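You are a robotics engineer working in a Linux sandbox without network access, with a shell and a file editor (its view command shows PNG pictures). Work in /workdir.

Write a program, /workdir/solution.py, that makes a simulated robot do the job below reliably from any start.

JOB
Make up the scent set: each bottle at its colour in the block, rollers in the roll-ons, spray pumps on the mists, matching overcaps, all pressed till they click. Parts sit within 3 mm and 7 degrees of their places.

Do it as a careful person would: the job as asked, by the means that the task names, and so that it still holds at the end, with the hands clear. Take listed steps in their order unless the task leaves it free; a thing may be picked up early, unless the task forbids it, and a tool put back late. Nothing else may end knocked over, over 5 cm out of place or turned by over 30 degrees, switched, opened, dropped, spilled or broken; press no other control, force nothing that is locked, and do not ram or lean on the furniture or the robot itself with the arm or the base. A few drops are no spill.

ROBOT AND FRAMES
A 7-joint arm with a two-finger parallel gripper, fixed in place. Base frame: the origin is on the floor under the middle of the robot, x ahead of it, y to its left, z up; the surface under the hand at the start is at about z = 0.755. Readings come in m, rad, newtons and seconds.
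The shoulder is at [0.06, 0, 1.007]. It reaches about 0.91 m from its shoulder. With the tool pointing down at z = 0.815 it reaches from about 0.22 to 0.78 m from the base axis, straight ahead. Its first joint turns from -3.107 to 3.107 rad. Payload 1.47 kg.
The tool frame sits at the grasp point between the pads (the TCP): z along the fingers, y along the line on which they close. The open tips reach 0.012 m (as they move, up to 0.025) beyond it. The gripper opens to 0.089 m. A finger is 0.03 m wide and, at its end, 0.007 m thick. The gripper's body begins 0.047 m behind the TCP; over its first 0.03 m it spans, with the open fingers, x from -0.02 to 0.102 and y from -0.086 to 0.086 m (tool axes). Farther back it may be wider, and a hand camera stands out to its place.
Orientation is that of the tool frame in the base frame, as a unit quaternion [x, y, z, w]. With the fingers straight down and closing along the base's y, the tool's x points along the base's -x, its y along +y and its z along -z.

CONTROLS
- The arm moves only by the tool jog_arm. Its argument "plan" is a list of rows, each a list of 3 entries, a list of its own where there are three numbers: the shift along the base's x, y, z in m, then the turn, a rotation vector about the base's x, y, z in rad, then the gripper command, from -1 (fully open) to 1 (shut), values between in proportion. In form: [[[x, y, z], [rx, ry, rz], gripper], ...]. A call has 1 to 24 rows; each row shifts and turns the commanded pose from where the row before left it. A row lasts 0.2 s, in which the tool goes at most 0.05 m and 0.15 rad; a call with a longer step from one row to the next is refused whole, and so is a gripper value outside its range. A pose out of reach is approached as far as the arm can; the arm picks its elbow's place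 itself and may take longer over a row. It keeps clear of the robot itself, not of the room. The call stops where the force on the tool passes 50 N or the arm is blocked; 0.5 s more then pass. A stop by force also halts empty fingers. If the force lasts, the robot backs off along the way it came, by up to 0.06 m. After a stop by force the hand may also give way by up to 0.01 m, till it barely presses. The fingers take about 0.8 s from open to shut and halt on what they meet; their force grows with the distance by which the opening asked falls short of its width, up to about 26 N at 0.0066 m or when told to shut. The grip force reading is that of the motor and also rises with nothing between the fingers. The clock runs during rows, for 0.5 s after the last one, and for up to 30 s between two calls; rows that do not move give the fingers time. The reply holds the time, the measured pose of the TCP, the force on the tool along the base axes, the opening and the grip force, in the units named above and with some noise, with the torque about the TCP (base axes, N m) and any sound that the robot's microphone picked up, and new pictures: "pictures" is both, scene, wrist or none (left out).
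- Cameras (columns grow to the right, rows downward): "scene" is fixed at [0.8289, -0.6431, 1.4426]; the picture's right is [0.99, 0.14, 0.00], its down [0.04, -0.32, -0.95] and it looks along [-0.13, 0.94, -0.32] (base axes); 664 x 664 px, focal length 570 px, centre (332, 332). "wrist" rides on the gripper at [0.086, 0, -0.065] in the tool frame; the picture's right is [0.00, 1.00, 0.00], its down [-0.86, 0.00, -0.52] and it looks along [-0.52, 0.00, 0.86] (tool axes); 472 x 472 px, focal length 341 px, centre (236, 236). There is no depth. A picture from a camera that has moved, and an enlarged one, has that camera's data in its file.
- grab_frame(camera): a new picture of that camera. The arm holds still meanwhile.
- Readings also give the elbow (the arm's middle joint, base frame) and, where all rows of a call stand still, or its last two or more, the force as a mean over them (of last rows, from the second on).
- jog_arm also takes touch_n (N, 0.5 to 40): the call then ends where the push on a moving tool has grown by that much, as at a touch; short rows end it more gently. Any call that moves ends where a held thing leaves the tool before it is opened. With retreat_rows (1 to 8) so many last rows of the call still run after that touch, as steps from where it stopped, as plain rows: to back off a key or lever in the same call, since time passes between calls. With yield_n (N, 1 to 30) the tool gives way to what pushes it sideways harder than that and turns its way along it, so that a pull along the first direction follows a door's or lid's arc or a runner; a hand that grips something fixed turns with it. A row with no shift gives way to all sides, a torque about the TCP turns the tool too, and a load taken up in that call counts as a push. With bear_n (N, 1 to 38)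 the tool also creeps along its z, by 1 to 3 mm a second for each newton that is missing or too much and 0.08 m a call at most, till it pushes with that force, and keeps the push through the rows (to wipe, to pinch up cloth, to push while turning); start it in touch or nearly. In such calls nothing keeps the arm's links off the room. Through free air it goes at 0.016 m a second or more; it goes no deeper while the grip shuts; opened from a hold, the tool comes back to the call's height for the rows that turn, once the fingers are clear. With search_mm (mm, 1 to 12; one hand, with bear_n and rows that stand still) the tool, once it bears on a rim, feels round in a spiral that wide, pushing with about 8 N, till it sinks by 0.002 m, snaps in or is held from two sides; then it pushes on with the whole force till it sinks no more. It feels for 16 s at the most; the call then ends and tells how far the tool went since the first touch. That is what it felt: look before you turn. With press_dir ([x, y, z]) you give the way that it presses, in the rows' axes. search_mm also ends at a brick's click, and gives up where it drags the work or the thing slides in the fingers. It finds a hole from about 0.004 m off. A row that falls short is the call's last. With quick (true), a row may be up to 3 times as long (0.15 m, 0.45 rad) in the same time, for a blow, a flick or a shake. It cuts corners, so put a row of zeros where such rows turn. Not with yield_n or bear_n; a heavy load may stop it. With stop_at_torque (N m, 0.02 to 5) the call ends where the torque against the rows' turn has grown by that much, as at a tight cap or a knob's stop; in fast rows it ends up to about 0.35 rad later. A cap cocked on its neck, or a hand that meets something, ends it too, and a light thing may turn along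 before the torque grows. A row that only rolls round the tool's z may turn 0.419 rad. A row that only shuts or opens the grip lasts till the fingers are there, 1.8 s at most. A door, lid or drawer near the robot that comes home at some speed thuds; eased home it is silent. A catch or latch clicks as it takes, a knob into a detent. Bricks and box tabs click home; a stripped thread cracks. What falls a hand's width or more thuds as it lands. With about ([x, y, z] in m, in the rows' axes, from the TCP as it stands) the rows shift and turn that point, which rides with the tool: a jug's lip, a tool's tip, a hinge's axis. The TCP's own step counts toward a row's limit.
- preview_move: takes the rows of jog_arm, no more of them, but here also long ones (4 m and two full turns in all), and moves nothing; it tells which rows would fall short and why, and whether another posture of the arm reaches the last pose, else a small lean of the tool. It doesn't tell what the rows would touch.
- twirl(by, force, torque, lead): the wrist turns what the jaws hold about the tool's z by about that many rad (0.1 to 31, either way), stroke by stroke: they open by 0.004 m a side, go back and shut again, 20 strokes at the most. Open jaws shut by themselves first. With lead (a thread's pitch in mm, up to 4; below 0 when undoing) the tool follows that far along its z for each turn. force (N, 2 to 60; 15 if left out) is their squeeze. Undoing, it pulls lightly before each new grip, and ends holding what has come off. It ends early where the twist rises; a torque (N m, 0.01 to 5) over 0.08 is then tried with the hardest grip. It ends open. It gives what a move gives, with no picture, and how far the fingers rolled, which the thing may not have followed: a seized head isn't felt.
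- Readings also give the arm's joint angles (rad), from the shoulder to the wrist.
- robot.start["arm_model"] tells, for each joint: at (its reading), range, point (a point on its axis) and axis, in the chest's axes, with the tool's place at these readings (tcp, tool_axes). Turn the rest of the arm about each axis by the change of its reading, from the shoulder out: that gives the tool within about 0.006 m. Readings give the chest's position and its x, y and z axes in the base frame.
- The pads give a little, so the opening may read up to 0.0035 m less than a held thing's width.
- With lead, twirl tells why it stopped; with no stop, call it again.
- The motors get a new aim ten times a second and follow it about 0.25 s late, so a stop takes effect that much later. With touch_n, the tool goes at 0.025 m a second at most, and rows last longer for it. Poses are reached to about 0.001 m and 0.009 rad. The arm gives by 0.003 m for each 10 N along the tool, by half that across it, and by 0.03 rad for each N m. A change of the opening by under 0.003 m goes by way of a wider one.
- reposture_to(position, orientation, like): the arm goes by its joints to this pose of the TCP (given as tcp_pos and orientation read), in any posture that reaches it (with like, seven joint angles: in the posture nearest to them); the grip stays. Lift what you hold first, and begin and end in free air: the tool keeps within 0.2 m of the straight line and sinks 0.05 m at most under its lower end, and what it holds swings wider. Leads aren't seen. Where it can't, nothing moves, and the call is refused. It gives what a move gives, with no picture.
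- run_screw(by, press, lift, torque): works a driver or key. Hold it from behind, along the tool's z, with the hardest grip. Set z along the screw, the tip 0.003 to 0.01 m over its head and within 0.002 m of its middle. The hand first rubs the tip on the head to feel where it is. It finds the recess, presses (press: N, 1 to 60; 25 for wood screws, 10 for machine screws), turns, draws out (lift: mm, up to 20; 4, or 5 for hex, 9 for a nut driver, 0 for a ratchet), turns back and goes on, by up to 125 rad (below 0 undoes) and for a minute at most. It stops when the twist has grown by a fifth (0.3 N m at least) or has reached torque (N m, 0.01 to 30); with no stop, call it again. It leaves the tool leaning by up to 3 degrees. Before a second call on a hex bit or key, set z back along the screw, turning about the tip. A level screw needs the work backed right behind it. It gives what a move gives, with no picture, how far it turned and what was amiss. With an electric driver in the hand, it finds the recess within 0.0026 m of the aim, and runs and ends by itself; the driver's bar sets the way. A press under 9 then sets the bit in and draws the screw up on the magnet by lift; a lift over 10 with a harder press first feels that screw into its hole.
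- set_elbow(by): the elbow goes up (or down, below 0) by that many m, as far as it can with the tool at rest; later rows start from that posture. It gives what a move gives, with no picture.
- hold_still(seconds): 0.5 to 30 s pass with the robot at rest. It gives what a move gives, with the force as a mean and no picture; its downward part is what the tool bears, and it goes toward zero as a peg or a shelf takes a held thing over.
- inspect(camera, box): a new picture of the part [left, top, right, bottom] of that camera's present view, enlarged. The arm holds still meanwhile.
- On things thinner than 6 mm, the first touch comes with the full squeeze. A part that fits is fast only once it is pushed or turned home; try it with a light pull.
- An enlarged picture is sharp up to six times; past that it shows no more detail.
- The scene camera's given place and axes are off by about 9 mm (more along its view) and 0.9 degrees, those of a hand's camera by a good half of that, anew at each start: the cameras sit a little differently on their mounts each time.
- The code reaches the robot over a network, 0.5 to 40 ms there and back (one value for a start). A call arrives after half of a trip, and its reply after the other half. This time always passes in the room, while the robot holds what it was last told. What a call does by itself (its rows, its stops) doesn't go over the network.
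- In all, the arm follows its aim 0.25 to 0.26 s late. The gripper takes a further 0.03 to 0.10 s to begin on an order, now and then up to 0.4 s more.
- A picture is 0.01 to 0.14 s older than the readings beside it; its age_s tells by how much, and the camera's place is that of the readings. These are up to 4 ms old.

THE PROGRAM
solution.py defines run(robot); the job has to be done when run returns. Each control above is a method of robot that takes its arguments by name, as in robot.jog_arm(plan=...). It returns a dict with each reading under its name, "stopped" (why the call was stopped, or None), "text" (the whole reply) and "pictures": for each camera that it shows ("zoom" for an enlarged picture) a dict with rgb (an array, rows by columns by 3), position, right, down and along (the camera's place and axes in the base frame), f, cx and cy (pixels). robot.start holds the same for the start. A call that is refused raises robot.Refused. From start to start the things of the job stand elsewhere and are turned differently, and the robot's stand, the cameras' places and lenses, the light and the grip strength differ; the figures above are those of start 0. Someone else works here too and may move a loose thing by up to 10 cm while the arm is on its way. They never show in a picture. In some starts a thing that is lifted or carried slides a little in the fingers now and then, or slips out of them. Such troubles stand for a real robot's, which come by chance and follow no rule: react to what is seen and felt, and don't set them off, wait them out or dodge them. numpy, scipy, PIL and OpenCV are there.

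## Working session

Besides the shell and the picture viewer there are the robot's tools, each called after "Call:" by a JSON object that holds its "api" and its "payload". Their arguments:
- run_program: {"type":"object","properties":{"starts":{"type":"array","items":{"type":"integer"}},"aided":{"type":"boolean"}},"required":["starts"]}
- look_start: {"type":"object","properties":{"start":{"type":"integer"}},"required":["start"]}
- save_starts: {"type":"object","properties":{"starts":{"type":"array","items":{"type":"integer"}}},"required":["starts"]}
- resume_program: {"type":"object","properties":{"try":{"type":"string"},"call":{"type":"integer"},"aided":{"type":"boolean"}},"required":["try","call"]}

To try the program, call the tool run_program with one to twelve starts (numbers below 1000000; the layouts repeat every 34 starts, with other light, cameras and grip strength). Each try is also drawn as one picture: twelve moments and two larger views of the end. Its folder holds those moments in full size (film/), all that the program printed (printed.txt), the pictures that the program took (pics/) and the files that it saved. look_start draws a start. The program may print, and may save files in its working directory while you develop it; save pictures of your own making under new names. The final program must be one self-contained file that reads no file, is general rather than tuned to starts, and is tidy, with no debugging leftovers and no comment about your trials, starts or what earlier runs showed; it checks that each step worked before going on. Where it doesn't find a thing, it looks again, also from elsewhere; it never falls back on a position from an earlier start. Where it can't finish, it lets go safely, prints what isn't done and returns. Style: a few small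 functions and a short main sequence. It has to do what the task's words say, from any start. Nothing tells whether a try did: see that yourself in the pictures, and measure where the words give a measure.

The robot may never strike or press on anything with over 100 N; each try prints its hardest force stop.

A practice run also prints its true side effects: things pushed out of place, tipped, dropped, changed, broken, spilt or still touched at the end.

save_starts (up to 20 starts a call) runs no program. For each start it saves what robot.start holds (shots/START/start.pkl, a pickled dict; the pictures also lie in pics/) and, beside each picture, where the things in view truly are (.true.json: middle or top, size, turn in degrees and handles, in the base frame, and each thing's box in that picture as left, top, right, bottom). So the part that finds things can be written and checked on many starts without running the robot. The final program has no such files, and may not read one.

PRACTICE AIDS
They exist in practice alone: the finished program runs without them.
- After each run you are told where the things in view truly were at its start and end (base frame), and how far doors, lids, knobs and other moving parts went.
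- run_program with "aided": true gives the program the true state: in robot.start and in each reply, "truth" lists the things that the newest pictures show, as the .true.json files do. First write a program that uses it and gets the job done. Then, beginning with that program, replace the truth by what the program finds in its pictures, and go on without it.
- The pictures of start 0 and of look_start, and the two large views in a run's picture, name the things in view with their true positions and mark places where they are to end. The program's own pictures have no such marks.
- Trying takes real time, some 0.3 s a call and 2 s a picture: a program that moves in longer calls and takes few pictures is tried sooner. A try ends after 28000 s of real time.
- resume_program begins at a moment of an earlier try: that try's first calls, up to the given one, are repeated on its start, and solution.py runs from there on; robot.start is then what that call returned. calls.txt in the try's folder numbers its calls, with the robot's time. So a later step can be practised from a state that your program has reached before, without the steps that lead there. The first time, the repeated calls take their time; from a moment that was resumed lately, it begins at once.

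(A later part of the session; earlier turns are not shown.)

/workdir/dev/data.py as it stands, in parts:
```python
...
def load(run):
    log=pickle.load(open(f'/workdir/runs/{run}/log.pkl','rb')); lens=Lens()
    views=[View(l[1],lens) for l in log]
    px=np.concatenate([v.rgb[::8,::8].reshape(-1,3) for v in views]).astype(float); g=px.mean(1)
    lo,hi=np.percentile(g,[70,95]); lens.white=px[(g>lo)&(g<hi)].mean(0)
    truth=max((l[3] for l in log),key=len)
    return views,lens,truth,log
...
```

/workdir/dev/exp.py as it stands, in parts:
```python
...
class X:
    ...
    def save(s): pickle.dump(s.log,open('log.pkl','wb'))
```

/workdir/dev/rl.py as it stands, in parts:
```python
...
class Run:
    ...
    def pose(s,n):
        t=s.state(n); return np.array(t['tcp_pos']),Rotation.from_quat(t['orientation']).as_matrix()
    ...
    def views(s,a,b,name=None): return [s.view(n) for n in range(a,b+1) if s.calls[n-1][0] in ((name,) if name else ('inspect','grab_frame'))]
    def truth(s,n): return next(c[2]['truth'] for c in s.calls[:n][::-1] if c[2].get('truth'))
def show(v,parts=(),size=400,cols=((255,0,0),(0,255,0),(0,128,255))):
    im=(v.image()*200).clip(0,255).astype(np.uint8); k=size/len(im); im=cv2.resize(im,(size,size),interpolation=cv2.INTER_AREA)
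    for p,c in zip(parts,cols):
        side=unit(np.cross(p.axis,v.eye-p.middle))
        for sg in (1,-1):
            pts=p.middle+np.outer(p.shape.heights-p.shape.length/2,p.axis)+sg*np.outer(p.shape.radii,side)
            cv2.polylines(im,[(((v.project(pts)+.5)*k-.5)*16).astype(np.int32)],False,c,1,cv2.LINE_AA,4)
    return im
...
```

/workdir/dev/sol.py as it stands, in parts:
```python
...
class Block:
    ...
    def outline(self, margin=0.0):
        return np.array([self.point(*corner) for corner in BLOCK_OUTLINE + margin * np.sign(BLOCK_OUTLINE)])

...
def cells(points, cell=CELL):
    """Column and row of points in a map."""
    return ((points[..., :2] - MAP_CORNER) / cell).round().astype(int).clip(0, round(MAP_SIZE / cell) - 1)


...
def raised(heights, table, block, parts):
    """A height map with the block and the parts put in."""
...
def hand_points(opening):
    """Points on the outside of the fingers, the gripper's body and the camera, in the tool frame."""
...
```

```bash
cd /workdir && sed -n 960,1430p dev/sol.py
```

```text
        for angle in (1.9, -1.9):
            bearing = turn(angle * UP) @ hand.arm.outward(block.origin)
            views = views + [hand.station(block.origin + 0.13 * bearing + 0.27 * UP, bearing, -0.45)]
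        sightings = [patch for view in views for patch in patches(view, level)]
        if fit_block(block, sightings, hand.lens) > 0.6:
            raise Loss("the pictures of the block do not agree")
        mists = read_mists(block, {view for view, _, _ in sightings})
        hand.table, self.block = block.origin[2] - BLOCK_TOP, block
        self.jobs = [(BOTTLE, colour) for colour in block.order]
        self.jobs += [(ROLLER, colour) for colour in block.order if colour not in mists]
        self.jobs += [(PUMP, colour) for colour in mists]
        self.jobs += [(MIST_CAP if colour in mists else ROLL_ON_CAP, colour) for colour in block.order]

    def locate_block(self):
        """Measures the block anew by its patches, and looks from higher up if they are not in view."""
        height = 0.27
        for _ in range(4):
            block, across = self.block, heading(self.block.yaw + np.pi / 2)
            side = np.copysign(1, across @ self.hand.arm.outward(block.origin))
            view = self.hand.station(block.point(0, -0.045) + height * UP, side * across, 0.16 * side - 0.28)
            sightings, fitted = list(patches(view, block.origin[2])), replace(block, origin=block.origin.copy())
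            if len(sightings) < 3 or fit_block(fitted, sightings) > 1.2:
                height = 0.38
                continue
            self.block = fitted
            if height < 0.3 and apart(fitted.outline(), block.outline()).max() < 0.02:
                return
            height = 0.27
        raise Loss("the block is not where it was")

    def check_block(self, colours):
        """Measures the block anew and makes sure that these bottles, with all that has clicked on, are still in it."""
        self.locate_block()
        for colour in colours:
            seen = (self.hand.sees(part, SEATED_SCORE) for part in self.stack(colour))
            if (BOTTLE, colour) in self.done and not any(seen):
                self.done.remove((BOTTLE, colour))
                raise Loss(f"the {colour} bottle is no longer in the block")

    def unmoved(self, colour):
        """Whether a look from where the hand is shows a patch, or what stands at a colour, in its place."""
        view = self.hand.look()
        seen = (fit_in_place([view], part) > DOUBTFUL_SCORE for part in self.stack(colour))
        return self.block.unmoved(view) or any(seen)

    def shows(self, job):
        """Whether a part is seen in its seat, if need be after the block has been measured anew."""
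        if self.hand.sees(self.seat(*job), SEATED_SCORE):
            return True
        self.locate_block()
        return self.hand.sees(self.seat(*job), SEATED_SCORE)

    def inspect(self, spot, colour, sides=3):
        """The missing part of a colour that best fits close-ups of a spot."""
        views, fits = list(self.hand.look_round(spot, sides)), []
        for _ in range(2):
            for shape in self.missing(colour):
                fits += fit_resting(views, spot, self.hand.table, shape, colour)
            part = max(fits, key=lambda part: part.score)
            if not DOUBTFUL_SCORE < part.score < SURE_SCORE:
                break
            spot = part.middle
        return self.right_way_round(views, part) if part.shape.name == "overcap" else part

    def right_way_round(self, views, cap):
        """The cap with its foot at the open end. If the views leave that unclear, more are taken."""
        if cap.score > DOUBTFUL_SCORE and abs(wrong_way_round(views, cap)) < 0.5:
            views = [*views, *self.hand.look_round(cap.middle, 6)]
        return replace(cap, axis=-cap.axis) if wrong_way_round(views, cap) > 0 else cap

    def wants(self, part, least):
        """Whether a fit is good enough, new and of a shape that is missing."""
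        known = any(np.linalg.norm(part.middle - other.middle) < 0.012 for other in self.parts())
        return part.score > least and part.shape in self.missing(part.colour) and not known

    def find(self, spots, colour):
        """Notes the missing parts of a colour at these spots. Doubtful fits get a second, longer look."""
        doubts = []
        for spot in spots:
            if self.missing(colour) and not any(part.covers(spot, 0.006) for part in self.parts()):
                part = self.inspect(spot, colour)
                (self.loose if self.wants(part, LEAST_SCORE) else doubts).append(part)
        doubts = [part for part in best_first(doubts) if self.wants(part, DOUBTFUL_SCORE)]
        for part in best_first(self.inspect(part.middle, colour, 6) for part in doubts[:4]):
            if self.wants(part, LEAST_SCORE - 0.05):
                self.loose.append(part)

    def search(self, views, colour):
        """Drops the parts of a colour that the views no longer show, and finds those that are missing."""
        spots = likely_spots(views, self.hand.table, colour, self.block.cloud(-22, 8, 0))
        spots = [spot for spot in spots if 0.29 < apart(spot, self.hand.arm.shoulder) < 0.88
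                 and self.hand.arm.outward(spot) @ heading(np.pi / 4) > 0.5]
        self.loose = [part for part in self.loose
                      if part.colour != colour or any(part.covers(spot, 0.01) for spot in spots)]
        self.find(spots[:10 if colour else 18], colour)

    def survey(self):
        """Looks over the whole bench, measures the parts that are still needed and maps the rest."""
        views = self.sweep()
        if self.block:
            self.refind_block(views)
        else:
            self.calibrate(views)
        for colour in [*COLOURS, None]:
            self.search(views, colour)
        self.chart(views)
        self.stale = False

    def chart(self, views):
        """Maps all but the block and the parts. A standing pump hides the post that it stands in."""
        table, known = self.hand.table, np.concatenate([self.block.cloud(), *map(Part.cloud, self.parts())])
        self.heights = np.maximum(height_map(views, table, known), woodwork(views, table, known))
        cv2.fillConvexPoly(self.heights, cells(self.block.outline(6 * MM)), 0)
        for part in self.loose:
            if part.shape is PUMP and part.axis[2] > 0.95:
                cv2.circle(self.heights, cells(part.middle), 6, part.middle[2] + 9 * MM - table, -1)
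        self.bare = bare_table(views, table, known)
        self.known_table += [*self.block.outline(0.04), *(part.middle for part in self.loose)]

    def refind_block(self, views):
        sightings = [patch for view in views for patch in patches(view, self.block.origin[2])]
        if len(sightings) > 10:
            fit_block(self.block, sightings)
        self.locate_block()

    def free_spot(self):
        """A place on the bare table, between things known to be on it, with room all round."""
        free = (raised(self.heights, self.hand.table, self.block, self.parts()) < 2 * MM) & self.bare
        room = cv2.distanceTransform(free.astype(np.uint8), cv2.DIST_L2, 5) * CELL
        hull = cv2.convexHull(cells(np.array(self.known_table)))
        amid = cv2.fillConvexPoly(np.zeros(free.shape, np.uint8), hull, 1) > 0
        spots = places(amid, self.hand.table)
        merit = np.minimum(room[amid], 0.06) - 0.15 * abs(apart(spots, self.hand.arm.shoulder) - 0.47)
        return spots[merit.argmax()]


# ---------------------------------------------------------------- choosing grasps

def side_grips(shape, angle):
    """Grips across a shape whose axis leans by an angle in the plane of the pads.

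    Each is a row of the part's middle and axis in the tool frame, its width, the length of the
    line on which the pads touch it, and whether they stay clear of its host when it is seated.
    """
    x, z = np.meshgrid(*[np.arange(-64, 65) * MM] * 2)
    axis = np.array([np.sin(angle), 0, -np.cos(angle)])
    height, across = shape.length / 2 + x * axis[0] + z * axis[2], z * axis[0] - x * axis[2]
    over_table = height + shape.seat
    host = np.where(over_table < BLOCK_TOP + 3 * MM, 1, BOTTLE.radius(over_table - HOLE_FLOOR) * (shape is not BOTTLE))
    width, host_width = (cv2.dilate(np.sqrt(np.maximum(radius ** 2 - across ** 2, 0)), np.ones((41, 33)))
                         for radius in (shape.radius(height), host))
    middles = np.dstack([-x, 0 * x, PAD_MIDDLE - z])
    usable = middles[..., 2] - shape.depth(axis) > -12 * MM
    usable[1::2, ::2] = usable[::2, 1::2] = False
    for low, high, radius in zip(shape.heights, shape.heights[1:], shape.radii):
        if high - low > 5 * MM and abs(shape.radius(high - MM) - radius) < 0.1 * MM:
            line = ramp(abs(across), MM, 0) * ((low < height) & (height < high))
            touch = [cv2.boxFilter(line, -1, size, normalize=False) * MM for size in ((29, 39), (25, 33), (17, 27))]
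            fits = usable & (width < radius + 0.2 * MM) & (touch[int(radius < 3 * MM)] > 4 * MM)
            seatable = (host_width < radius - 0.5 * MM) & (radius == shape.radii.max()) & (abs(angle) < 1.06)
            yield from np.c_[middles[fits], np.tile([*axis, 2 * radius], (fits.sum(), 1)),
                             np.mean(touch, 0)[fits], seatable[fits]]


@cache
def grips(shape):
    """The columns of all grips of a shape. Short parts can also be held by their ends."""
    rows = [row for angle in np.radians(np.arange(-150, 151, 7.5)) for row in side_grips(shape, angle)]
    if shape.length < SHORT:
        for x, z in product(range(-12, 13, 3), range(14, 23)):
            rows.append((x * MM, 0, z * MM, 0, 1, 0, shape.length, 4 * MM, 0))
    rows = np.array(rows)
    return rows[:, :3], rows[:, 3:6], rows[:, 6], rows[:, 7], rows[:, 8] > 0


def grip_costs(shape, direct):
    """How poor each grip is for going directly to the seat, or else for laying the part down."""
    middles, axes, widths, touches, seatable = grips(shape)
    slant = np.arccos(-axes[:, 2])
    costs = 1.5 * ramp(touches, 13 * MM, 2 * MM) + 5 * np.linalg.norm(middles - 0.01 * UP, axis=1)
    costs += 0.6 * ramp(widths, 2 * shape.radii.max(), 0)
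    return costs + (np.where(seatable, 0.65 * slant ** 2, np.inf) if direct else 0.7 * np.sin(2 * slant) ** 2)


def turn_costs(bench, part, axes):
    """How poor each way to turn the tool at a part is: far from upright, out of reach or tried in vain."""
    leans = np.arccos(np.clip(-axes[..., 2, 2], -1, 1))
    costs, allowed = np.where(leans < 1.06, 0.65 * leans ** 2, np.inf), leans < 1.06
    costs[allowed] += reach_cost(bench.hand, part.middle - 0.015 * axes[allowed][:, :, 2], axes[allowed])
    for place, tried in bench.mishaps:
        costs += 1.5 * ramp(abs((axes * tried).sum(-2)).min(-1), 0.8, 1) * part.covers(place, 0.02)
    return costs


def clash(obstacles, positions, axes, widths):
    """The cost of the hand's nearness to obstacles at each pose, with the fingers round such widths."""
    points = hand_points(0) + np.multiply.outer(widths + 2 * PLAY, hand_points(1) - hand_points(0))
    return obstacles.cost(positions[:, None] + points @ axes.swapaxes(1, 2))


def reach_cost(hand, positions, axes, held=None):
    """Endless where a pose or the hover over it is out of reach, else a little for a rolled or straight wrist."""
    hovers = lifted(positions, axes, hand.table + HOVER, held)
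    joints, within = hand.arm.solve(np.r_[positions, hovers], np.r_[axes, axes])
    costs = np.where(within, 0.03 * abs(joints[:, 6]) + 0.6 * ramp(joints[:, 5], 0.35, 0.05), np.inf)
    return costs.reshape(2, -1).max(0)


def placings(hand, held, width, middle, upright, obstacles):
    """Costs, positions and axes that bring a held part to a place, standing or lying, at each heading."""
    base = frame(UP, X) @ frame(held.axis, Y).T if upright else frame(X, UP) @ frame(held.axis, -UP).T
    axes = turn(np.outer(SPINS, UP)) @ base
    positions = middle - axes @ held.middle
    return reach_cost(hand, positions, axes, held) + clash(obstacles, positions, axes, width), positions, axes


def side_step(axes, side):
    """From a grasp to where the hand comes down: beside it in the plane of the pads, or right at it for side 0."""
    return side * 22 * MM * unit(np.cross(axes[..., 1], UP)) + abs(side) * 2 * MM * UP


def shortlist(bench, part, obstacles, direct, side):
    """The cheapest grip for each turn of the tool, as (cost, number of the grip, tool axes), best first."""
    middles, held_axes, widths = grips(part.shape)[:3]
    held_axes, kinds = np.unique(held_axes, axis=0, return_inverse=True)
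    rolls = frame(part.axis, np.cross(part.axis, UP + 1e-3 * X)) @ turn(np.outer(SPINS, UP))
    axes = rolls @ frame(held_axes, Y + 1e-6 * X).swapaxes(1, 2)[:, None]
    costs = grip_costs(part.shape, direct)[:, None] + turn_costs(bench, part, axes)[kinds]
    costs[(widths < 2 * part.shape.radii.max()) & (side != 0)] = np.inf
    costs = costs.ravel()
    order, found = np.argsort(costs)[:np.isfinite(costs).sum()], {}
    for batch in (order[first:first + 2000] for first in range(0, len(order), 2000)):
        if found and costs[batch[0]] > min(found.values())[0] + 0.3:
            break
        rows, spins = np.divmod(batch, len(SPINS))
        poses = axes[kinds[rows], spins]
        positions = part.middle - np.einsum("nij,nj->ni", poses, middles[rows])
        clear = (positions[:, 2:] + poses[:, 2] @ PAD_TIPS.T).min(1) > bench.hand.table + MM
        entries = positions + side_step(poses, side)
        clashes = clash(obstacles, entries[clear], poses[clear], widths[rows[clear]])
        totals = costs[batch][clear] + (2 if side else 1) * clashes
        for total, row, spin in zip(totals, rows[clear], spins[clear]):
            found[kinds[row], spin] = min(found.get((kinds[row], spin), (np.inf,)), (total, row, spin))
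    return [(total, row, axes[kinds[row], spin]) for total, row, spin in sorted(found.values())]


@dataclass
class Grasp:
    cost: float
    position: np.ndarray = None
    axes: np.ndarray = None
    aside: np.ndarray = None
    width: float = 0.0
    direct: bool = False
    blocked: bool = True


def best_grasp(bench, part, seat, side, *without):
    """The grasp that is best at the part, on the way in and, if it goes directly there, at its seat."""
    middles, held_axes, widths = grips(part.shape)[:3]
    at_part, at_seat = bench.obstacles(part.middle, part, *without), seat and bench.obstacles(seat.middle, seat)
    best = Grasp(np.inf)
    for direct, detour in ((True, 0 if seat else np.inf), (False, 3 + 1.5 * bench.detours)):
        for cost, row, axes in shortlist(bench, part, at_part, direct, side)[:40] if detour < best.cost else []:
            if cost + detour > best.cost:
                break
            held, position = replace(part, middle=middles[row], axis=held_axes[row]), part.middle - axes @ middles[row]
            path = np.array([position + side_step(axes, side) + 0.02 * way_in(axes), position])
            above, there = clash(at_part, path, axes[None], widths[row])
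            cost += detour + reach_cost(bench.hand, position[None], axes[None], held)[0]
            cost += 0.5 * above + 0.1 * there * abs(side)
            if direct:
                cost += placings(bench.hand, held, widths[row], seat.middle, True, at_seat)[0].min()
            if cost < best.cost:
                best = Grasp(cost, position, axes, side_step(axes, side), widths[row], direct, there > 3)
    return best


def choose_grasp(bench, part, seat):
    """The best grasp from above or, where that one is blocked as by an overhang, from the side."""
    grasps = [best_grasp(bench, part, seat, 0)]
    if grasps[0].blocked:
        grasps += [best_grasp(bench, part, seat, side) for side in (-1, 1)]
    grasp = min(grasps, key=lambda grasp: grasp.cost)
    if grasp.position is None:
        raise Setback(f"no grasp of the {part.shape.name} is in reach")
    return grasp


def neighbour_in_the_way(bench, part, seat, grasp):
    """A part that makes this grasp a much poorer one and is itself easy to move aside, with the grasp for that."""
    for other in bench.loose if grasp.blocked or bench.trouble(part.middle) else []:
        if other is not part and other.covers(part.middle, 0.06):
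            aside = best_grasp(bench, other, None, 0)
            if not aside.blocked and best_grasp(bench, part, seat, 0, other).cost < grasp.cost - 2:
                return other, aside
    return None


# ---------------------------------------------------------------- the job

def measure_again(bench, part):
    """Replaces a part by what a close look at its place shows."""
    if part in bench.loose:
        bench.loose.remove(part)
    for sides, least in ((3, LEAST_SCORE), (6, LEAST_SCORE - 0.05)):
        again = bench.inspect(part.middle, part.colour, sides)
        if again.shape is part.shape and bench.wants(again, least):
            bench.loose.append(again)
            return again
        if again.score < DOUBTFUL_SCORE - 0.05:
            break
    raise Loss(f"the {part.shape.name} is no longer where it was")


def pick(bench, part, grasp):
    """Checks that the part is still there, grips it and draws it clear."""
    hand, approach = bench.hand, grasp.position + grasp.aside + 0.025 * way_in(grasp.axes)
    hand.go_over(approach, grasp.axes)
    if fit_in_place([hand.close_up(part.middle, 0.05)], part) < 0.7 * part.score:
        again = measure_again(bench, part)
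        if np.linalg.norm(again.middle - part.middle) > 1.5 * MM or again.axis @ part.axis < 0.99:
            raise (Loss if apart(again.middle, part.middle) > 0.02 else Setback)(f"the {part.shape.name} has moved")
        part = again
        hand.go_over(approach, grasp.axes)
    hand.grip(grasp.width + 2 * PLAY)
    path = [approach] if abs(grasp.axes[2, 1]) > 0.05 else []
    path += [grasp.position + grasp.aside] if grasp.aside.any() else []
    arrived = all(hand.feel(stop, grasp.axes) for stop in [*path, grasp.position])
    held = part.seen_from(hand.position, hand.axes)
    if not arrived or abs(hand.grip(0) - grasp.width + 0.5 * MM) > 2 * MM:
        bench.mishaps.append((part.middle, grasp.axes))
        bench.stale = bench.trouble(part.middle) % 3 == 0
        hand.let_go(grasp.width)
        measure_again(bench, part)
        raise Setback("the fingers did not close on the part" if arrived else "the fingers met something on the way")
    bench.loose.remove(part)
    hand.take(held, grasp.aside)


def lay_down(bench):
    """Puts the held part on a free spot, turned so that it is easy to grip again, and measures it there."""
    hand = bench.hand
    hand.rise(HOVER)
    hand.check_hold()
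    held = hand.held
    upright = held.axis[2] < -0.8 and held.shape is not PUMP
    for _ in range(3):
        spot = bench.free_spot()
        middle, obstacles = spot + held.shape.depth(UP if upright else X) * UP, bench.obstacles(spot)
        costs, positions, axes = placings(hand, held, hand.held_width, middle, upright, obstacles)
        if not upright:
            slanted = (replace(held, middle=0.035 * UP, axis=unit([side, 0, -1])) for side in (-1, 1))
            costs += np.min([placings(hand, next_hold, 0.025, middle, False, obstacles)[0] for next_hold in slanted], 0)
        hand.go_over(positions[costs.argmin()], axes[costs.argmin()])
        if not hand.feel(positions[costs.argmin()] - 0.02 * UP):
            part = hand.carried()
            hand.let_go(hand.held_width)
            measure_again(bench, part)
            return
        bench.bare &= cv2.circle(np.ones_like(bench.bare, np.uint8), cells(spot), 25, 0, -1) > 0
    raise Setback("no place to lay the part down was found")


def bring(bench, job):
    """Carries the held part over its seat."""
    hand, seat = bench.hand, bench.seat(*job)
    obstacles = bench.obstacles(seat.middle, seat)
    costs, positions, axes = placings(hand, hand.held, hand.held_width, seat.middle, True, obstacles)
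    hand.go_over(positions[costs.argmin()], axes[costs.argmin()])


def insert(hand, seat):
    """Lowers the held part into its host and presses it home. Returns whether it is there.

    The part may sit some millimetres higher or lower in the fingers than it is thought to.
    """
    axes = Rotation.align_vectors(UP, hand.carried().axis)[0].as_matrix() @ hand.axes
    position, depth = seat.middle - axes @ hand.held.middle, seat.shape.entry - seat.shape.seat
    hand.clicked = False
    def short_by(low, high):
        return not hand.clicked and low < hand.position[2] - position[2] < high
    outside = min(0.6 * depth, 10 * MM), depth + 10 * MM
    hand.feel(position + (depth + 7 * MM) * UP, axes)
    for force in (3, 8, 8):
        if short_by(*outside):
            hand.feel(position - 7 * MM * UP, axes, force)
    if short_by(*outside):
        hand.press(8 if seat.shape is BOTTLE else 18, search_mm=4)
    if seat.shape is BOTTLE:
        return short_by(-6 * MM, 10 * MM)
    for force in (18, 30):
        if short_by(-6 * MM, 10 * MM):
            hand.press(force)
    return hand.clicked or short_by(-6 * MM, 3 * MM)


def fit_part(bench, job):
    """Seats the held part and lets go of it, checking by depth, click and a look that it is home."""
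    hand, (shape, colour) = bench.hand, job
    bring(bench, job)
    if not bench.unmoved(colour):
        bench.locate_block()
        bring(bench, job)
    hand.check_hold()
    if not insert(hand, bench.seat(*job)):
        raise Setback(f"the {shape.name} did not go in")
    part, home = hand.carried(), hand.clicked or shape is BOTTLE
    hand.let_go(hand.held_width)
    if not (home and bench.shows(job)):
        bench.loose.append(replace(part, score=LEAST_SCORE))
        raise Setback(f"the {shape.name} did not go home")
    bench.done.append(job)


def do_one(bench, jobs):
    """Works on one of the jobs, with the part that has been tried least and lies highest.

    It may end with a part in the hand that is to be laid down.
    """
    pairs = [(part, job) for part, job in product(bench.loose, jobs)
             if part.shape is job[0] and part.colour in (None, job[1])]
    if not pairs:
        bench.tries.update(jobs * 3)
        raise Loss(f"no {jobs[0][0].name} was found")
    part, job = min(pairs, key=lambda pair: (bench.trouble(pair[0].middle), -pair[0].middle[2], bench.tries[pair[1]]))
    bench.tries[job] += 1
    bench.check_block([job[1]])
    grasp = choose_grasp(bench, part, bench.seat(*job))
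    if neighbour := neighbour_in_the_way(bench, part, bench.seat(*job), grasp):
        pick(bench, *neighbour)
        return
    pick(bench, part, grasp)
    bench.detours = 0 if grasp.direct else bench.detours + 1
    if grasp.direct:
        fit_part(bench, job)


def report(bench):
    if not bench.jobs:
        print("Not done: the block was not found.")
    for shape, colour in bench.jobs:
        if (shape, colour) not in bench.done:
            print(f"Not done: the {shape.name} at the {colour} place.")


def run(robot):
    hand = Hand(robot)
    bench = Bench(hand)
    for _ in range(70):
        try:
            if hand.held:
                lay_down(bench)
            elif hand.state["clock"] > TIME_LIMIT:
                break
            elif bench.jobs and not bench.next_jobs():
                bench.check_block(COLOURS)
                break
            elif bench.stale:
                hand.clear()
                bench.survey()
            else:
                do_one(bench, bench.next_jobs())
        except Setback as setback:
            print(f"Setback: {setback}.")
            bench.stale |= isinstance(setback, Loss)
    with suppress(Setback):
        hand.clear()
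    report(bench)
```

```bash
cd /workdir && cat dev/wrap.py && ls runs/020_start309 | head -30 && ls runs/020_start309/pics | wc -l
```

```text
"""dev wrapper: logs calls and fits"""
import sys,time,pickle,traceback,os,shutil,numpy as np
sys.path.insert(0,'/workdir/dev')
import sol
from sol import *
np.set_printoptions(precision=1,suppress=True,linewidth=200)
CALLS=[]; ST={'truth':{}, 'clock':0}
LOG=None; T0=time.time(); SIM_LIMIT=1500; REAL_LIMIT=3000
class Guard(BaseException): pass
def log(*a):
    print(f'[{len(CALLS)} {ST["clock"]:.0f}s]',*a,file=LOG,flush=True)
def slim(r):
    r=dict(r)
    if r.get('pictures'): r['pictures']={k:{a:b for a,b in p.items() if a!='rgb'} for k,p in r['pictures'].items()}
    return r
class Proxy:
    def __init__(s,robot):
        s._r=robot; s.start=robot.start; s.Refused=robot.Refused
    def __getattr__(s,name):
        f=getattr(s._r,name)
        def call(**kw):
            if ST['clock']>SIM_LIMIT or time.time()-T0>REAL_LIMIT or os.path.exists('/workdir/STOP'): raise Guard()
            try: r=f(**kw)
            except s.Refused as e:
                CALLS.append((name,kw,{'refused':str(e)})); log('REFUSED',name,str(e)[:150]); raise
            CALLS.append((name,kw,slim(r))); ST['clock']=r.get('clock',ST['clock'])
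            if r.get('truth'): ST['truth']=r['truth']
            if r.get('heard') or kw.get('bear_n') or (r.get('stopped') and name!='inspect'):
                log('  ',name,{k:v for k,v in kw.items() if k in('touch_n','bear_n','search_mm')},'heard',r.get('heard'),'|',(r.get('stopped') or '')[14:60].replace('the force on the tool changed by as much as','touch'),'| F',np.array(r['ft_force']),'z %.1f'%(r['tcp_pos'][2]*1e3))
            return r
        return call
def near(p):
    t=ST['truth']
    if not t: return ''
    o=min(t,key=lambda o:np.linalg.norm(np.array(o['centre'])-p)); d=(p-np.array(o['centre']))*1e3
    return f"~{o['name']} d{d} tilt {o['tilt']}" if np.linalg.norm(d)<40 else '~none'
def desc(p): return f"{p.shape.name[:6]} {p.colour} {p.middle*1e3} ax {np.degrees(np.arccos(np.clip(p.axis[2],-1,1))):.0f} sc {p.score:.2f}"
def patch(owner,name,after):
    f=getattr(owner,name)
    def g(*a,**k):
        t=time.process_time(); r=f(*a,**k)
        if name=='fit_resting': r=list(r)
        after(r,time.process_time()-t,*a); return r
    setattr(owner,name,g)
def setup():
    def ins(p,t,b,spot,c,sides=3):
        log('fit' if b.wants(p,.6 if sides==3 else .55) else 'rej',spot*1e3,'->',desc(p),sides,near(p.middle))
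    patch(sol.Bench,'inspect',ins)
    patch(sol,'wrong_way_round',lambda r,t,v,p:r>-0.5 and p.score>.47 and log(' OPENEND %.2f'%r,len(v),desc(p)))
    patch(sol,'fit_in_place',lambda r,t,v,p:log(' inplace%d %.2f'%(len(v),r),desc(p),near(p.middle)))
    patch(sol,'fit_held',lambda r,t,v,p,c:log(' held' if r is p else ' SLID',desc(r),'shift',(r.middle-p.middle)*1e3,'ang %.1f'%np.degrees(np.linalg.norm(r.axis-p.axis)),near(r.middle)))
    def g(r,t,b,p,*a):
        h=p.seen_from(r.position,r.axes); ax=r.axes.clip(-1,1)
        log('GRASP',desc(p),'cost %.2f'%r.cost,'direct' if r.direct else 'RESTAGE','SIDE'*bool(r.aside.any())+'w',round(r.width*1e3),'tilt %.0f'%np.degrees(np.arccos(-ax[2,2])),'roll %.0f'%np.degrees(np.arcsin(ax[2,1])),'a %.0f'%np.degrees(np.arctan2(h.axis[0],-h.axis[2])),h.middle*1e3,'t %.1f'%t)
        if r.cost>3: pickle.dump((b.block,b.hand.table,b.heights,b.bare,b.loose,b.done,p,r),open(f'plan{len(CALLS)}.pkl','wb'))
    patch(sol,'choose_grasp',g)
    patch(sol,'neighbour_in_the_way',lambda r,t,b,*a:r and (log('NEIGHBOUR'),g(r[1],t,b,r[0])))
    def sv(r,t,b):
        log('SURVEY cpu %.0f'%t,'table %.1f'%(b.hand.table*1e3),len(b.loose),'loose; missing',[(c,s.name) for c in [*COLOURS,None] for s in b.missing(c)])
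        pickle.dump((b.block,b.hand.table,b.heights,b.bare,b.loose,b.done,b.hand.lens),open(f'survey{len(CALLS)}.pkl','wb'))
    patch(sol.Bench,'survey',sv)
    patch(sol.Bench,'locate_block',lambda r,t,b:log(' block',b.block.origin*1e3,'%.2f'%np.degrees(b.block.yaw)))
    patch(sol,'insert',lambda r,t,h,seat:log(' INSERT',seat.shape.name,r,'off',(h.carried().middle-seat.middle)*1e3,h.clicked))
    patch(sol.Bench,'unmoved',lambda r,t,*a:r or log(' unconfirmed'))
    patch(sol.Hand,'glide',lambda r,t,h,p,a,j:(np.linalg.norm(h.position-p)>.005 or np.trace(h.axes.T@a)<2.997) and log(' GLIDE MISS',(h.position-p)*1e3,np.trace(h.axes.T@a),np.array(h.state['joint angles']),j))
    patch(sol,'pick',lambda r,t,b,*a:log(' picked w %.1f'%(b.hand.held_width*1e3)))
    patch(sol,'lay_down',lambda r,t,b,*a:log(' LAID DOWN'))
    init=Setback.__init__
    def sb(self,m): init(self,m); log('SETBACK',m)
    Setback.__init__=sb
INJECT={(282,403):'roller cap',(367,434):'bottle pump',(471,417):'roller2 cap2 flip',(344,493):'bottle2 pump2 roller3'}
def inject(robot):
    t=[o for o in robot.start.get('truth',[]) if 'scent block' in o['name']]
    todo=set(next((v for k,v in INJECT.items() if t and np.abs(np.array(t[0]['centre'][:2])*1e3-k).max()<1.5),'').split())
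    if not todo: return
    global SIM_LIMIT; SIM_LIMIT=1900
    ins=sol.insert
    OFF={'roller':('roller',[7,0,0]),'roller2':('roller',[2,0,14]),'roller3':('roller',[-4,0,-4]),'cap':('overcap',[9,0,0]),'cap2':('overcap',[-5,0,-4]),'pump':('spray pump',[7,0,0]),'pump2':('spray pump',[-4,0,-4]),'bottle2':('bottle',[8,0,0])}
    def insert(h,seat):
        for k in sorted(todo):
            if k in OFF and OFF[k][0]==seat.shape.name:
                todo.remove(k); log('INJECT',k); h.held=replace(h.held,middle=h.held.middle+np.array(OFF[k][1])*MM); break
        return ins(h,seat)
    sol.insert=insert
    do=sol.do_one
    def do_one(b,jobs):
        if 'bottle' in todo:
            todo.remove('bottle'); log('INJECT bottle'); b.done.append((BOTTLE,'yellow')); b.loose=[p for p in b.loose if not(p.shape is BOTTLE and p.colour=='yellow')]; return
        if 'flip' in todo:
            todo.remove('flip'); p=next(p for p in b.loose if p.shape is MIST_CAP and abs(p.axis[2])<.3); p.axis=-p.axis; log('INJECT flip',p.colour)
        return do(b,jobs)
    sol.do_one=do_one
def run(robot):
    global LOG
    LOG=open('log.txt','w'); setup(); inject(robot); shutil.copy('/workdir/dev/sol.py','sol_used.py')
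    pickle.dump(slim(robot.start),open('start.pkl','wb'))
    try: sol.run(Proxy(robot))
    except Guard: print('GUARD stop'); log('GUARD')
    except Exception: traceback.print_exc(file=sys.stdout); traceback.print_exc(file=LOG)
    finally:
        log('END cpu %.0f real %.0f'%(time.process_time(),time.time()-T0)); pickle.dump(CALLS,open('calls.pkl','wb'))
calls.pkl
calls.txt
film
film.png
log.txt
pics
plan619.pkl
plan643.pkl
plan668.pkl
plan799.pkl
plan824.pkl
plan847.pkl
printed.txt
sol_used.py
solution.py
start.pkl
survey282.pkl
survey568.pkl
survey795.pkl
survey975.pkl
672
```

```bash
cd /workdir && ls runs/020_start309/pics | grep png | sed -n 170,215p | tr '\n' ' '; cat dev/rl.py; cat mont.py 2>/dev/null || cat dev/mont.py; sed -n 1,5p runs/020_start309/calls.txt | cut -c1-200
```

```text
398_zoom.png 407_wrist.png 408_zoom.png 416_zoom.png 420_wrist.png 423_zoom.png 432_wrist.png 433_zoom.png 441_zoom.png 444_wrist.png 445_zoom.png 448_zoom.png 457_wrist.png 473_wrist.png 474_zoom.png 477_zoom.png 481_zoom.png 484_zoom.png 487_zoom.png 491_wrist.png 494_wrist.png 497_wrist.png 500_wrist.png 503_wrist.png 506_wrist.png 509_wrist.png 512_wrist.png 515_wrist.png 518_wrist.png 521_wrist.png 524_wrist.png 527_wrist.png 531_wrist.png 534_wrist.png 537_wrist.png 540_wrist.png 543_wrist.png 546_wrist.png 549_wrist.png 552_wrist.png 555_wrist.png 558_wrist.png 561_wrist.png 564_wrist.png 567_wrist.png 571_wrist.png """run loader"""
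import pickle,glob,os,numpy as np
from PIL import Image
from sol import *
from data import montage
np.set_printoptions(precision=1,suppress=True,linewidth=200)
class Run:
    def __init__(s,name):
        s.d=f'/workdir/runs/{name}'; s.calls=pickle.load(open(s.d+'/calls.pkl','rb')); s.start=pickle.load(open(s.d+'/start.pkl','rb'))
        s.surveys=sorted(int(f.split('survey')[-1][:-4]) for f in glob.glob(s.d+'/survey*.pkl'))
        fs=sorted([f for f in glob.glob(s.d+'/pics/*.png') if '/000_' not in f],key=lambda f:int(os.path.basename(f).split('_')[0]))
        s.files=dict(zip([i+1 for i,c in enumerate(s.calls) if c[2].get('pictures')],fs))
        if s.surveys:
            s.lens=s.survey(s.surveys[0])[-1]; s.old=hasattr(s.lens,'shift')
            if s.old: s.lens.eye=s.lens.shift
    def survey(s,n): return pickle.load(open(f'{s.d}/survey{n}.pkl','rb'))
    def state(s,n):
        return next(c[2] for c in s.calls[:n][::-1] if 'tcp_pos' in c[2])
    def pose(s,n):
        t=s.state(n); return np.array(t['tcp_pos']),Rotation.from_quat(t['orientation']).as_matrix()
    def view(s,n):
        (k,p),=s.calls[n-1][2]['pictures'].items()
        return View({**p,'rgb':np.array(Image.open(s.files[n]).convert('RGB'))},np.array(p['position']) if s.old else s.pose(n)[0],s.pose(n)[1],s.lens)
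    def views(s,a,b,name=None): return [s.view(n) for n in range(a,b+1) if s.calls[n-1][0] in ((name,) if name else ('inspect','grab_frame'))]
    def truth(s,n): return next(c[2]['truth'] for c in s.calls[:n][::-1] if c[2].get('truth'))
def show(v,parts=(),size=400,cols=((255,0,0),(0,255,0),(0,128,255))):
    im=(v.image()*200).clip(0,255).astype(np.uint8); k=size/len(im); im=cv2.resize(im,(size,size),interpolation=cv2.INTER_AREA)
    for p,c in zip(parts,cols):
        side=unit(np.cross(p.axis,v.eye-p.middle))
        for sg in (1,-1):
            pts=p.middle+np.outer(p.shape.heights-p.shape.length/2,p.axis)+sg*np.outer(p.shape.radii,side)
            cv2.polylines(im,[(((v.project(pts)+.5)*k-.5)*16).astype(np.int32)],False,c,1,cv2.LINE_AA,4)
    return im
def crop(v,p,half=0.03,size=250,parts=()):
    p=np.array(p)*1e-3
    ax=frame(p-v.eye,v.tool_axes[:,1]); px=2*half/size; right,down=ax.T[:2]*px
    im=(v.resample(v.image(),p-(right+down)*size/2,right,down,(size,size))*200).clip(0,255).astype(np.uint8)
    for q,c in zip(parts,((255,0,0),(0,255,0))):
        side=unit(np.cross(q.axis,v.eye-q.middle))
        for sg in (1,-1):
            pts=q.middle+np.outer(q.shape.heights-q.shape.length/2,q.axis)+sg*np.outer(q.shape.radii,side)
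            r=(pts-v.eye)@ax; uv=r[:,:2]/r[:,2:]*np.linalg.norm(p-v.eye)/px+size/2
            cv2.polylines(im,[(uv*16).astype(np.int32)],False,c,1,cv2.LINE_AA,4)
    return im
import sys,glob
from PIL import Image, ImageDraw
import numpy as np
def mont(files,out,cols=4,size=None,gain=True):
    ims=[Image.open(f).convert('RGB') for f in files]
    w,h=size or ims[0].size
    M=Image.new('RGB',(w*min(cols,len(ims)),h*((len(ims)+cols-1)//cols)))
    for i,(f,im) in enumerate(zip(files,ims)):
        im=im.resize((w,h),Image.LANCZOS)
        if gain:
            a=np.asarray(im).astype(float); a*=min(2.2,230/np.percentile(a,99)); im=Image.fromarray(a.clip(0,255).astype('uint8'))
        ImageDraw.Draw(im).text((3,3),f.split('/')[-1],fill=(255,255,0))
        M.paste(im,((i%cols)*w,(i//cols)*h))
    M.save(out)
if __name__=='__main__':
    cols=int(sys.argv[1]); sz=int(sys.argv[2])
    mont(sys.argv[3:],'/tmp/m.png',cols,(sz,sz))
1 2.5 s reposture_to
2 3.5 s hold_still
3 3.5 s grab_frame
4 4.6 s reposture_to
5 5.6 s hold_still
```

```bash
cd /workdir/dev && cat > t80.py <<'E'
from rl import *
r=Run('020_start309')
vs=r.views(627,646,'inspect')
ims=[show(v,size=400) for v in vs[:6]]
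b,table,H,bare,loose,done,p,g=pickle.load(open(r.d+'/plan619.pkl','rb'))
full=raised(H,table,b,loose)
c=cells(p.middle); n=60
t=full[c[1]-n:c[1]+n,c[0]-n:c[0]+n]
im=cv2.applyColorMap((t/0.06*255).clip(0,255).astype(np.uint8),cv2.COLORMAP_JET)[::-1,:,::-1]
ims=ims[:5]+[cv2.resize(np.ascontiguousarray(im),(400,400),interpolation=cv2.INTER_NEAREST)]
Image.fromarray(np.vstack([np.hstack(ims[:3]),np.hstack(ims[3:6])])).save('/tmp/m.png')
print(b.outline()*1e3)
for o in r.truth(640): print(o)
for n in (626,651,674,807,830,854):
    pos,ax=r.pose(n)
    tips=pos+hand_points(0.0214)@ax.T
    print(n,pos*1e3,'low',tips[tips[:,2].argmin()]*1e3, r.calls[n-1][2]['stopped'], r.calls[n-1][2]['wrist_torque'])
E
python3 t80.py
```

```text
[[157.4 455.7 782.6]
 [356.3 288.3 782.6]
 [408.5 350.3 782.6]
 [209.5 517.7 782.6]]
{'name': 'walnut scent block', 'centre': [0.282, 0.403, 0.768], 'size': [0.26, 0.08, 0.027], 'yaw': -40.0, 'tilt': 0, 'foot_top_z': [0.755, 0.782]}
{'name': 'pink scent bottle', 'centre': [0.214, 0.476, 0.794], 'size': [0.024, 0.024, 0.06], 'yaw': 51.0, 'tilt': 0, 'foot_top_z': [0.764, 0.824]}
{'name': 'blue scent bottle', 'centre': [0.252, 0.444, 0.794], 'size': [0.024, 0.024, 0.06], 'yaw': 159.0, 'tilt': 0, 'foot_top_z': [0.764, 0.824]}
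{'name': 'yellow scent bottle', 'centre': [0.29, 0.412, 0.794], 'size': [0.024, 0.024, 0.06], 'yaw': -176.0, 'tilt': 0, 'foot_top_z': [0.764, 0.824]}
{'name': 'purple scent bottle', 'centre': [0.329, 0.38, 0.794], 'size': [0.024, 0.024, 0.06], 'yaw': 91.0, 'tilt': 0, 'foot_top_z': [0.764, 0.824]}
{'name': 'green scent bottle', 'centre': [0.366, 0.348, 0.794], 'size': [0.024, 0.024, 0.06], 'yaw': -95.0, 'tilt': 0, 'foot_top_z': [0.764, 0.824]}
{'name': 'roller ball plug', 'centre': [0.366, 0.348, 0.828], 'size': [0.014, 0.014, 0.023], 'yaw': -127.0, 'tilt': 0, 'foot_top_z': [0.816, 0.84]}
{'name': 'spray pump', 'centre': [0.437, 0.127, 0.765], 'size': [0.019, 0.019, 0.072], 'yaw': 3.0, 'tilt': 91, 'foot_top_z': [0.754, 0.775]}
{'name': 'roller ball plug', 'centre': [0.214, 0.476, 0.828], 'size': [0.014, 0.014, 0.023], 'yaw': -110.0, 'tilt': 0, 'foot_top_z': [0.816, 0.84]}
{'name': 'spray pump', 'centre': [0.471, 0.057, 0.764], 'size': [0.019, 0.019, 0.072], 'yaw': 56.0, 'tilt': 90, 'foot_top_z': [0.755, 0.774]}
{'name': 'roller ball plug', 'centre': [0.189, 0.512, 0.762], 'size': [0.014, 0.014, 0.023], 'yaw': 89.0, 'tilt': 90, 'foot_top_z': [0.752, 0.772]}
{'name': 'pink overcap', 'centre': [0.56, 0.281, 0.771], 'size': [0.025, 0.025, 0.033], 'yaw': -27.0, 'tilt': 0, 'foot_top_z': [0.755, 0.788]}
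{'name': 'blue overcap', 'centre': [0.466, 0.346, 0.767], 'size': [0.025, 0.025, 0.037], 'yaw': 136.0, 'tilt': 90, 'foot_top_z': [0.753, 0.782]}
{'name': 'yellow overcap', 'centre': [0.574, 0.15, 0.78], 'size': [0.025, 0.025, 0.033], 'yaw': -45.0, 'tilt': 0, 'foot_top_z': [0.764, 0.797]}
{'name': 'purple overcap', 'centre': [0.509, 0.332, 0.773], 'size': [0.025, 0.025, 0.037], 'yaw': 67.0, 'tilt': 0, 'foot_top_z': [0.755, 0.792]}
{'name': 'green overcap', 'centre': [0.484, 0.265, 0.78], 'size': [0.025, 0.025, 0.033], 'yaw': -138.0, 'tilt': 0, 'foot_top_z': [0.764, 0.797]}
626 [164.8 512.5 787.7] low [179.  529.8 762. ] stopped in row 1: the force on the tool changed by as much as was asked; the commanded pose now lies on the row's line, as far along as the tool got [0.0, 0.0, -0.03]
651 [169.3 504.7 788.8] low [177.3 494.7 757.2] stopped in row 1: the force on the tool changed by as much as was asked; the commanded pose now lies on the row's line, as far along as the tool got [0.0, -0.02, -0.01]
674 [161.4 511.1 789.4] low [168.2 528.9 761.1] stopped in row 1: the force on the tool changed by as much as was asked; the commanded pose now lies on the row's line, as far along as the tool got [0.04, -0.03, -0.01]
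807 [168.4 504.  788.9] low [176.8 494.2 757.3] stopped in row 1: the force on the tool changed by as much as was asked; the commanded pose now lies on the row's line, as far along as the tool got [-0.02, 0.02, -0.02]
830 [173.3 518.6 789.4] low [158.7 529.2 760.5] stopped in row 2: the force on the tool changed by as much as was asked; the commanded pose now lies on the row's line, as far along as the tool got [0.0, 0.0, -0.01]
854 [161.7 511.1 790.8] low [164.9 493.4 761.8] stopped in row 1: the force on the tool changed by as much as was asked; the commanded pose now lies on the row's line, as far along as the tool got [0.0, 0.0, 0.03]
```

View /tmp/m.png

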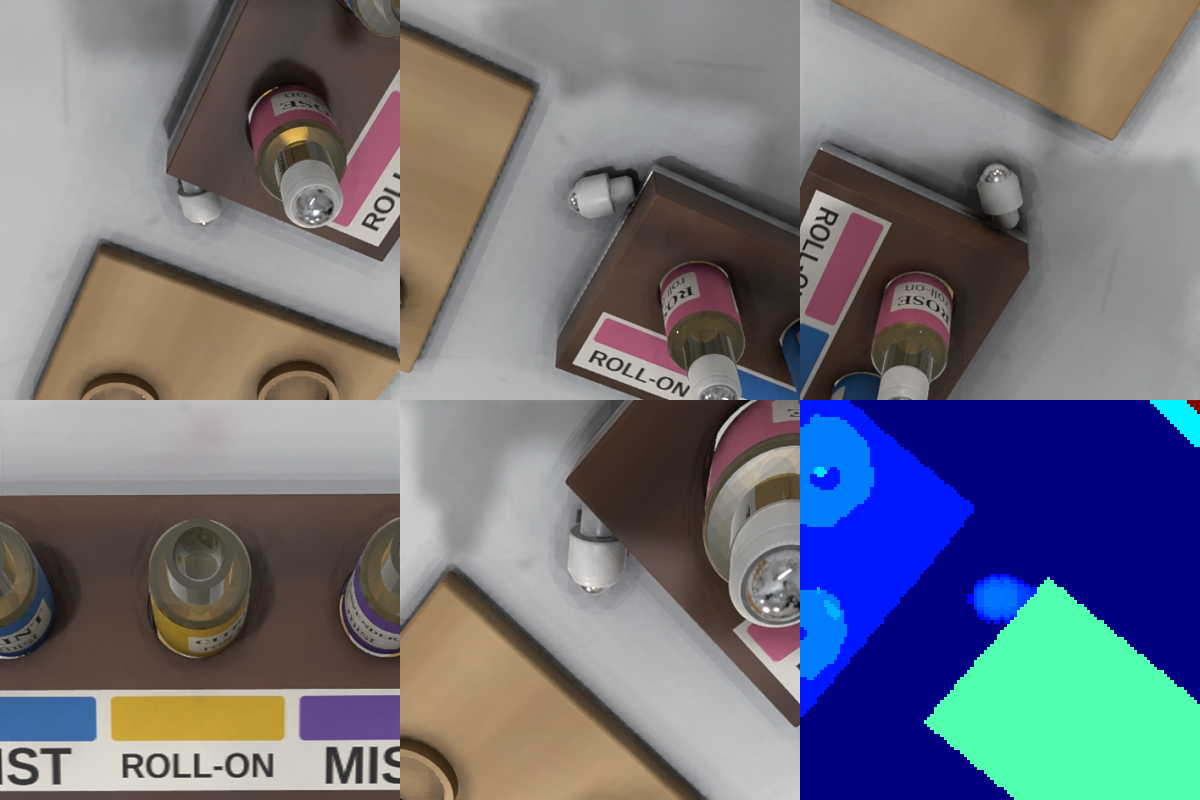

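```bash
cd /workdir && grep -H "INSERT" runs/*/log.txt | grep -v "INSERT bottle" | grep -v "True$" | cut -c1-150; echo; grep -h "INSERT" runs/*/log.txt | grep -v "INSERT bottle" | grep -c "True$"; grep -H "did not go" runs/*/printed.txt | cut -c1-120
```

```text
runs/011_start1/log.txt:[469 704s]  INSERT pink False
runs/011_start1/log.txt:[477 715s]  INSERT pink False
runs/011_start1/log.txt:[485 725s]  INSERT pink False
runs/011_start1/log.txt:[958 1288s]  INSERT pink False
runs/011_start1/log.txt:[967 1309s]  INSERT pink False
runs/011_start1/log.txt:[976 1330s]  INSERT pink False
runs/011_start1/log.txt:[1008 1398s]  INSERT pink False
runs/011_start1/log.txt:[1017 1427s]  INSERT pink False
runs/011_start1/log.txt:[1026 1457s]  INSERT pink False
runs/011_start1/log.txt:[1058 1524s]  INSERT pink False
runs/011_start1/log.txt:[1067 1554s]  INSERT pink False
runs/011_start1/log.txt:[1076 1583s]  INSERT pink False
runs/011_start1/log.txt:[1108 1650s]  INSERT pink False
runs/011_start1/log.txt:[1117 1679s]  INSERT pink False
runs/011_start1/log.txt:[1126 1708s]  INSERT pink False
runs/011_start1/log.txt:[1158 1776s]  INSERT pink False
runs/011_start1/log.txt:[1167 1806s]  INSERT pink False
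runs/011_start1/log.txt:[1176 1835s]  INSERT pink False
runs/011_start1/log.txt:[1208 1902s]  INSERT pink False
runs/011_start1/log.txt:[1217 1931s]  INSERT pink False
runs/011_start1/log.txt:[1226 1960s]  INSERT pink False
runs/011_start1/log.txt:[1259 2029s]  INSERT pink False
runs/011_start1/log.txt:[1268 2058s]  INSERT pink False
runs/011_start1/log.txt:[1277 2087s]  INSERT pink False
runs/011_start1/log.txt:[1310 2154s]  INSERT pink False
runs/011_start1/log.txt:[1319 2183s]  INSERT pink False
runs/011_start1/log.txt:[1328 2212s]  INSERT pink False
runs/011_start1/log.txt:[1360 2278s]  INSERT pink False
runs/011_start1/log.txt:[1369 2308s]  INSERT pink False
runs/011_start1/log.txt:[1378 2337s]  INSERT pink False
runs/011_start1/log.txt:[1410 2406s]  INSERT pink False
runs/011_start1/log.txt:[1419 2435s]  INSERT pink False
runs/011_start1/log.txt:[1428 2464s]  INSERT pink False
runs/011_start1/log.txt:[1460 2532s]  INSERT pink False
runs/011_start1/log.txt:[1469 2561s]  INSERT pink False
runs/011_start1/log.txt:[1478 2591s]  INSERT pink False
runs/011_start1/log.txt:[1510 2658s]  INSERT pink False
runs/011_start1/log.txt:[1519 2687s]  INSERT pink False
runs/011_start1/log.txt:[1528 2716s]  INSERT pink False
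runs/011_start1/log.txt:[1560 2782s]  INSERT pink False
runs/011_start1/log.txt:[1569 2812s]  INSERT pink False
runs/011_start1/log.txt:[1578 2841s]  INSERT pink False
runs/011_start1/log.txt:[1611 2908s]  INSERT pink False
runs/011_start1/log.txt:[1620 2937s]  INSERT pink False
runs/011_start1/log.txt:[1629 2966s]  INSERT pink False
runs/011_start1/log.txt:[1662 3034s]  INSERT pink False
runs/011_start1/log.txt:[1671 3064s]  INSERT pink False
runs/011_start1/log.txt:[1680 3094s]  INSERT pink False
runs/011_start1/log.txt:[2637 4303s]  INSERT pink False
runs/011_start1/log.txt:[2646 4333s]  INSERT pink False
runs/011_start1/log.txt:[2655 4362s]  INSERT pink False
runs/011_start1/log.txt:[2687 4428s]  INSERT pink False
runs/011_start1/log.txt:[2696 4458s]  INSERT pink False
runs/011_start1/log.txt:[2705 4488s]  INSERT pink False
runs/012_start38/log.txt:[829 1176s]  INSERT overcap blue short 31.1 False
runs/012_start38/log.txt:[838 1206s]  INSERT overcap blue short 31.0 False
runs/012_start38/log.txt:[847 1238s]  INSERT overcap blue short 31.2 False
runs/012_start40/log.txt:[543 857s]  INSERT overcap yellow short 26.8 False
runs/012_start40/log.txt:[552 886s]  INSERT overcap yellow short 26.5 False
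runs/012_start40/log.txt:[561 913s]  INSERT overcap yellow short 26.8 False
runs/012_start40/log.txt:[592 981s]  INSERT overcap yellow short 28.0 False
runs/012_start40/log.txt:[601 1007s]  INSERT overcap yellow short 28.3 False
runs/012_start40/log.txt:[610 1033s]  INSERT overcap yellow short 28.2 False
runs/012_start40/log.txt:[641 1101s]  INSERT overcap yellow short 27.8 False
runs/012_start40/log.txt:[650 1127s]  INSERT overcap yellow short 27.9 False
runs/012_start40/log.txt:[659 1153s]  INSERT overcap yellow short 27.0 False
runs/012_start40/log.txt:[690 1222s]  INSERT overcap yellow short 27.5 False
runs/012_start40/log.txt:[699 1248s]  INSERT overcap yellow short 27.8 False
runs/012_start40/log.txt:[708 1275s]  INSERT overcap yellow short 27.4 False
runs/012_start40/log.txt:[833 1445s]  INSERT overcap yellow short 27.8 False
runs/012_start40/log.txt:[842 1471s]  INSERT overcap yellow short 27.6 False
runs/012_start40/log.txt:[851 1498s]  INSERT overcap yellow short 27.7 False
runs/012_start50/log.txt:[450 715s]  INSERT roller pink short -9.5 False
runs/012_start50/log.txt:[458 726s]  INSERT roller pink short -4.1 False
runs/012_start50/log.txt:[466 736s]  INSERT roller pink short -3.2 False
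runs/013_start78/log.txt:[825 1128s]  INSERT overcap purple short 23.2 False
runs/013_start78/log.txt:[837 1160s]  INSERT overcap purple short 10.7 False
runs/013_start78/log.txt:[874 1234s]  INSERT overcap purple short 22.2 False
runs/013_start78/log.txt:[886 1267s]  INSERT overcap purple short 22.7 False
runs/013_start78/log.txt:[923 1341s]  INSERT overcap purple short 10.1 False
runs/013_start78/log.txt:[936 1374s]  INSERT overcap purple short 10.2 False
runs/013_start78/log.txt:[973 1449s]  INSERT overcap purple short 12.3 False
runs/013_start78/log.txt:[985 1482s]  INSERT overcap purple short 12.6 False
runs/013_start86/log.txt:[660 950s]  INSERT overcap green short 17.2 False
runs/020_start309/log.txt:[421 501s]  INSERT roller True off [ 2.7  8.1 -1.5] False
runs/020_start309/log.txt:[1046 1178s]  INSERT overcap False off [ 1.1  0.4 26.6] False
runs/020_start334/log.txt:[398 488s]  INSERT roller False off [ 1.6  1.8 12. ] False

793
runs/012_start35/printed.txt:Setback: a bottle did not go home.
runs/012_start35/printed.txt:Setback: a bottle did not go home.
runs/012_start37/printed.txt:Setback: a bottle did not go home.
runs/012_start38/printed.txt:Setback: a overcap did not go in.
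runs/012_start40/printed.txt:Setback: a overcap did not go in.
runs/012_start40/printed.txt:Setback: a overcap did not go in.
runs/012_start40/printed.txt:Setback: a overcap did not go in.
runs/012_start40/printed.txt:Setback: a overcap did not go in.
runs/012_start40/printed.txt:Setback: a overcap did not go in.
runs/012_start46/printed.txt:Setback: a bottle did not go home.
runs/012_start50/printed.txt:Setback: a roller did not go in.
runs/012_start60/printed.txt:Setback: a bottle did not go in.
runs/013_start78/printed.txt:Setback: the overcap did not go in.
runs/013_start78/printed.txt:Setback: the overcap did not go in.
runs/013_start78/printed.txt:Setback: the overcap did not go in.
runs/013_start78/printed.txt:Setback: the overcap did not go in.
runs/013_start89/printed.txt:Setback: the bottle did not go in.
runs/017_start247/printed.txt:Setback: the overcap did not go in.
runs/018_start278/printed.txt:Setback: the roller did not go in.
runs/018_start278/printed.txt:Setback: the roller did not go in.
runs/018_start278/printed.txt:Setback: the roller did not go in.
runs/018_start278/printed.txt:Setback: the roller did not go in.
runs/018_start278/printed.txt:Setback: the roller did not go in.
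runs/018_start282/printed.txt:Setback: the overcap did not go in.
runs/020_start309/printed.txt:Setback: the roller did not go home.
runs/020_start309/printed.txt:Setback: the overcap did not go in.
runs/020_start334/printed.txt:Setback: the roller did not go in.
```

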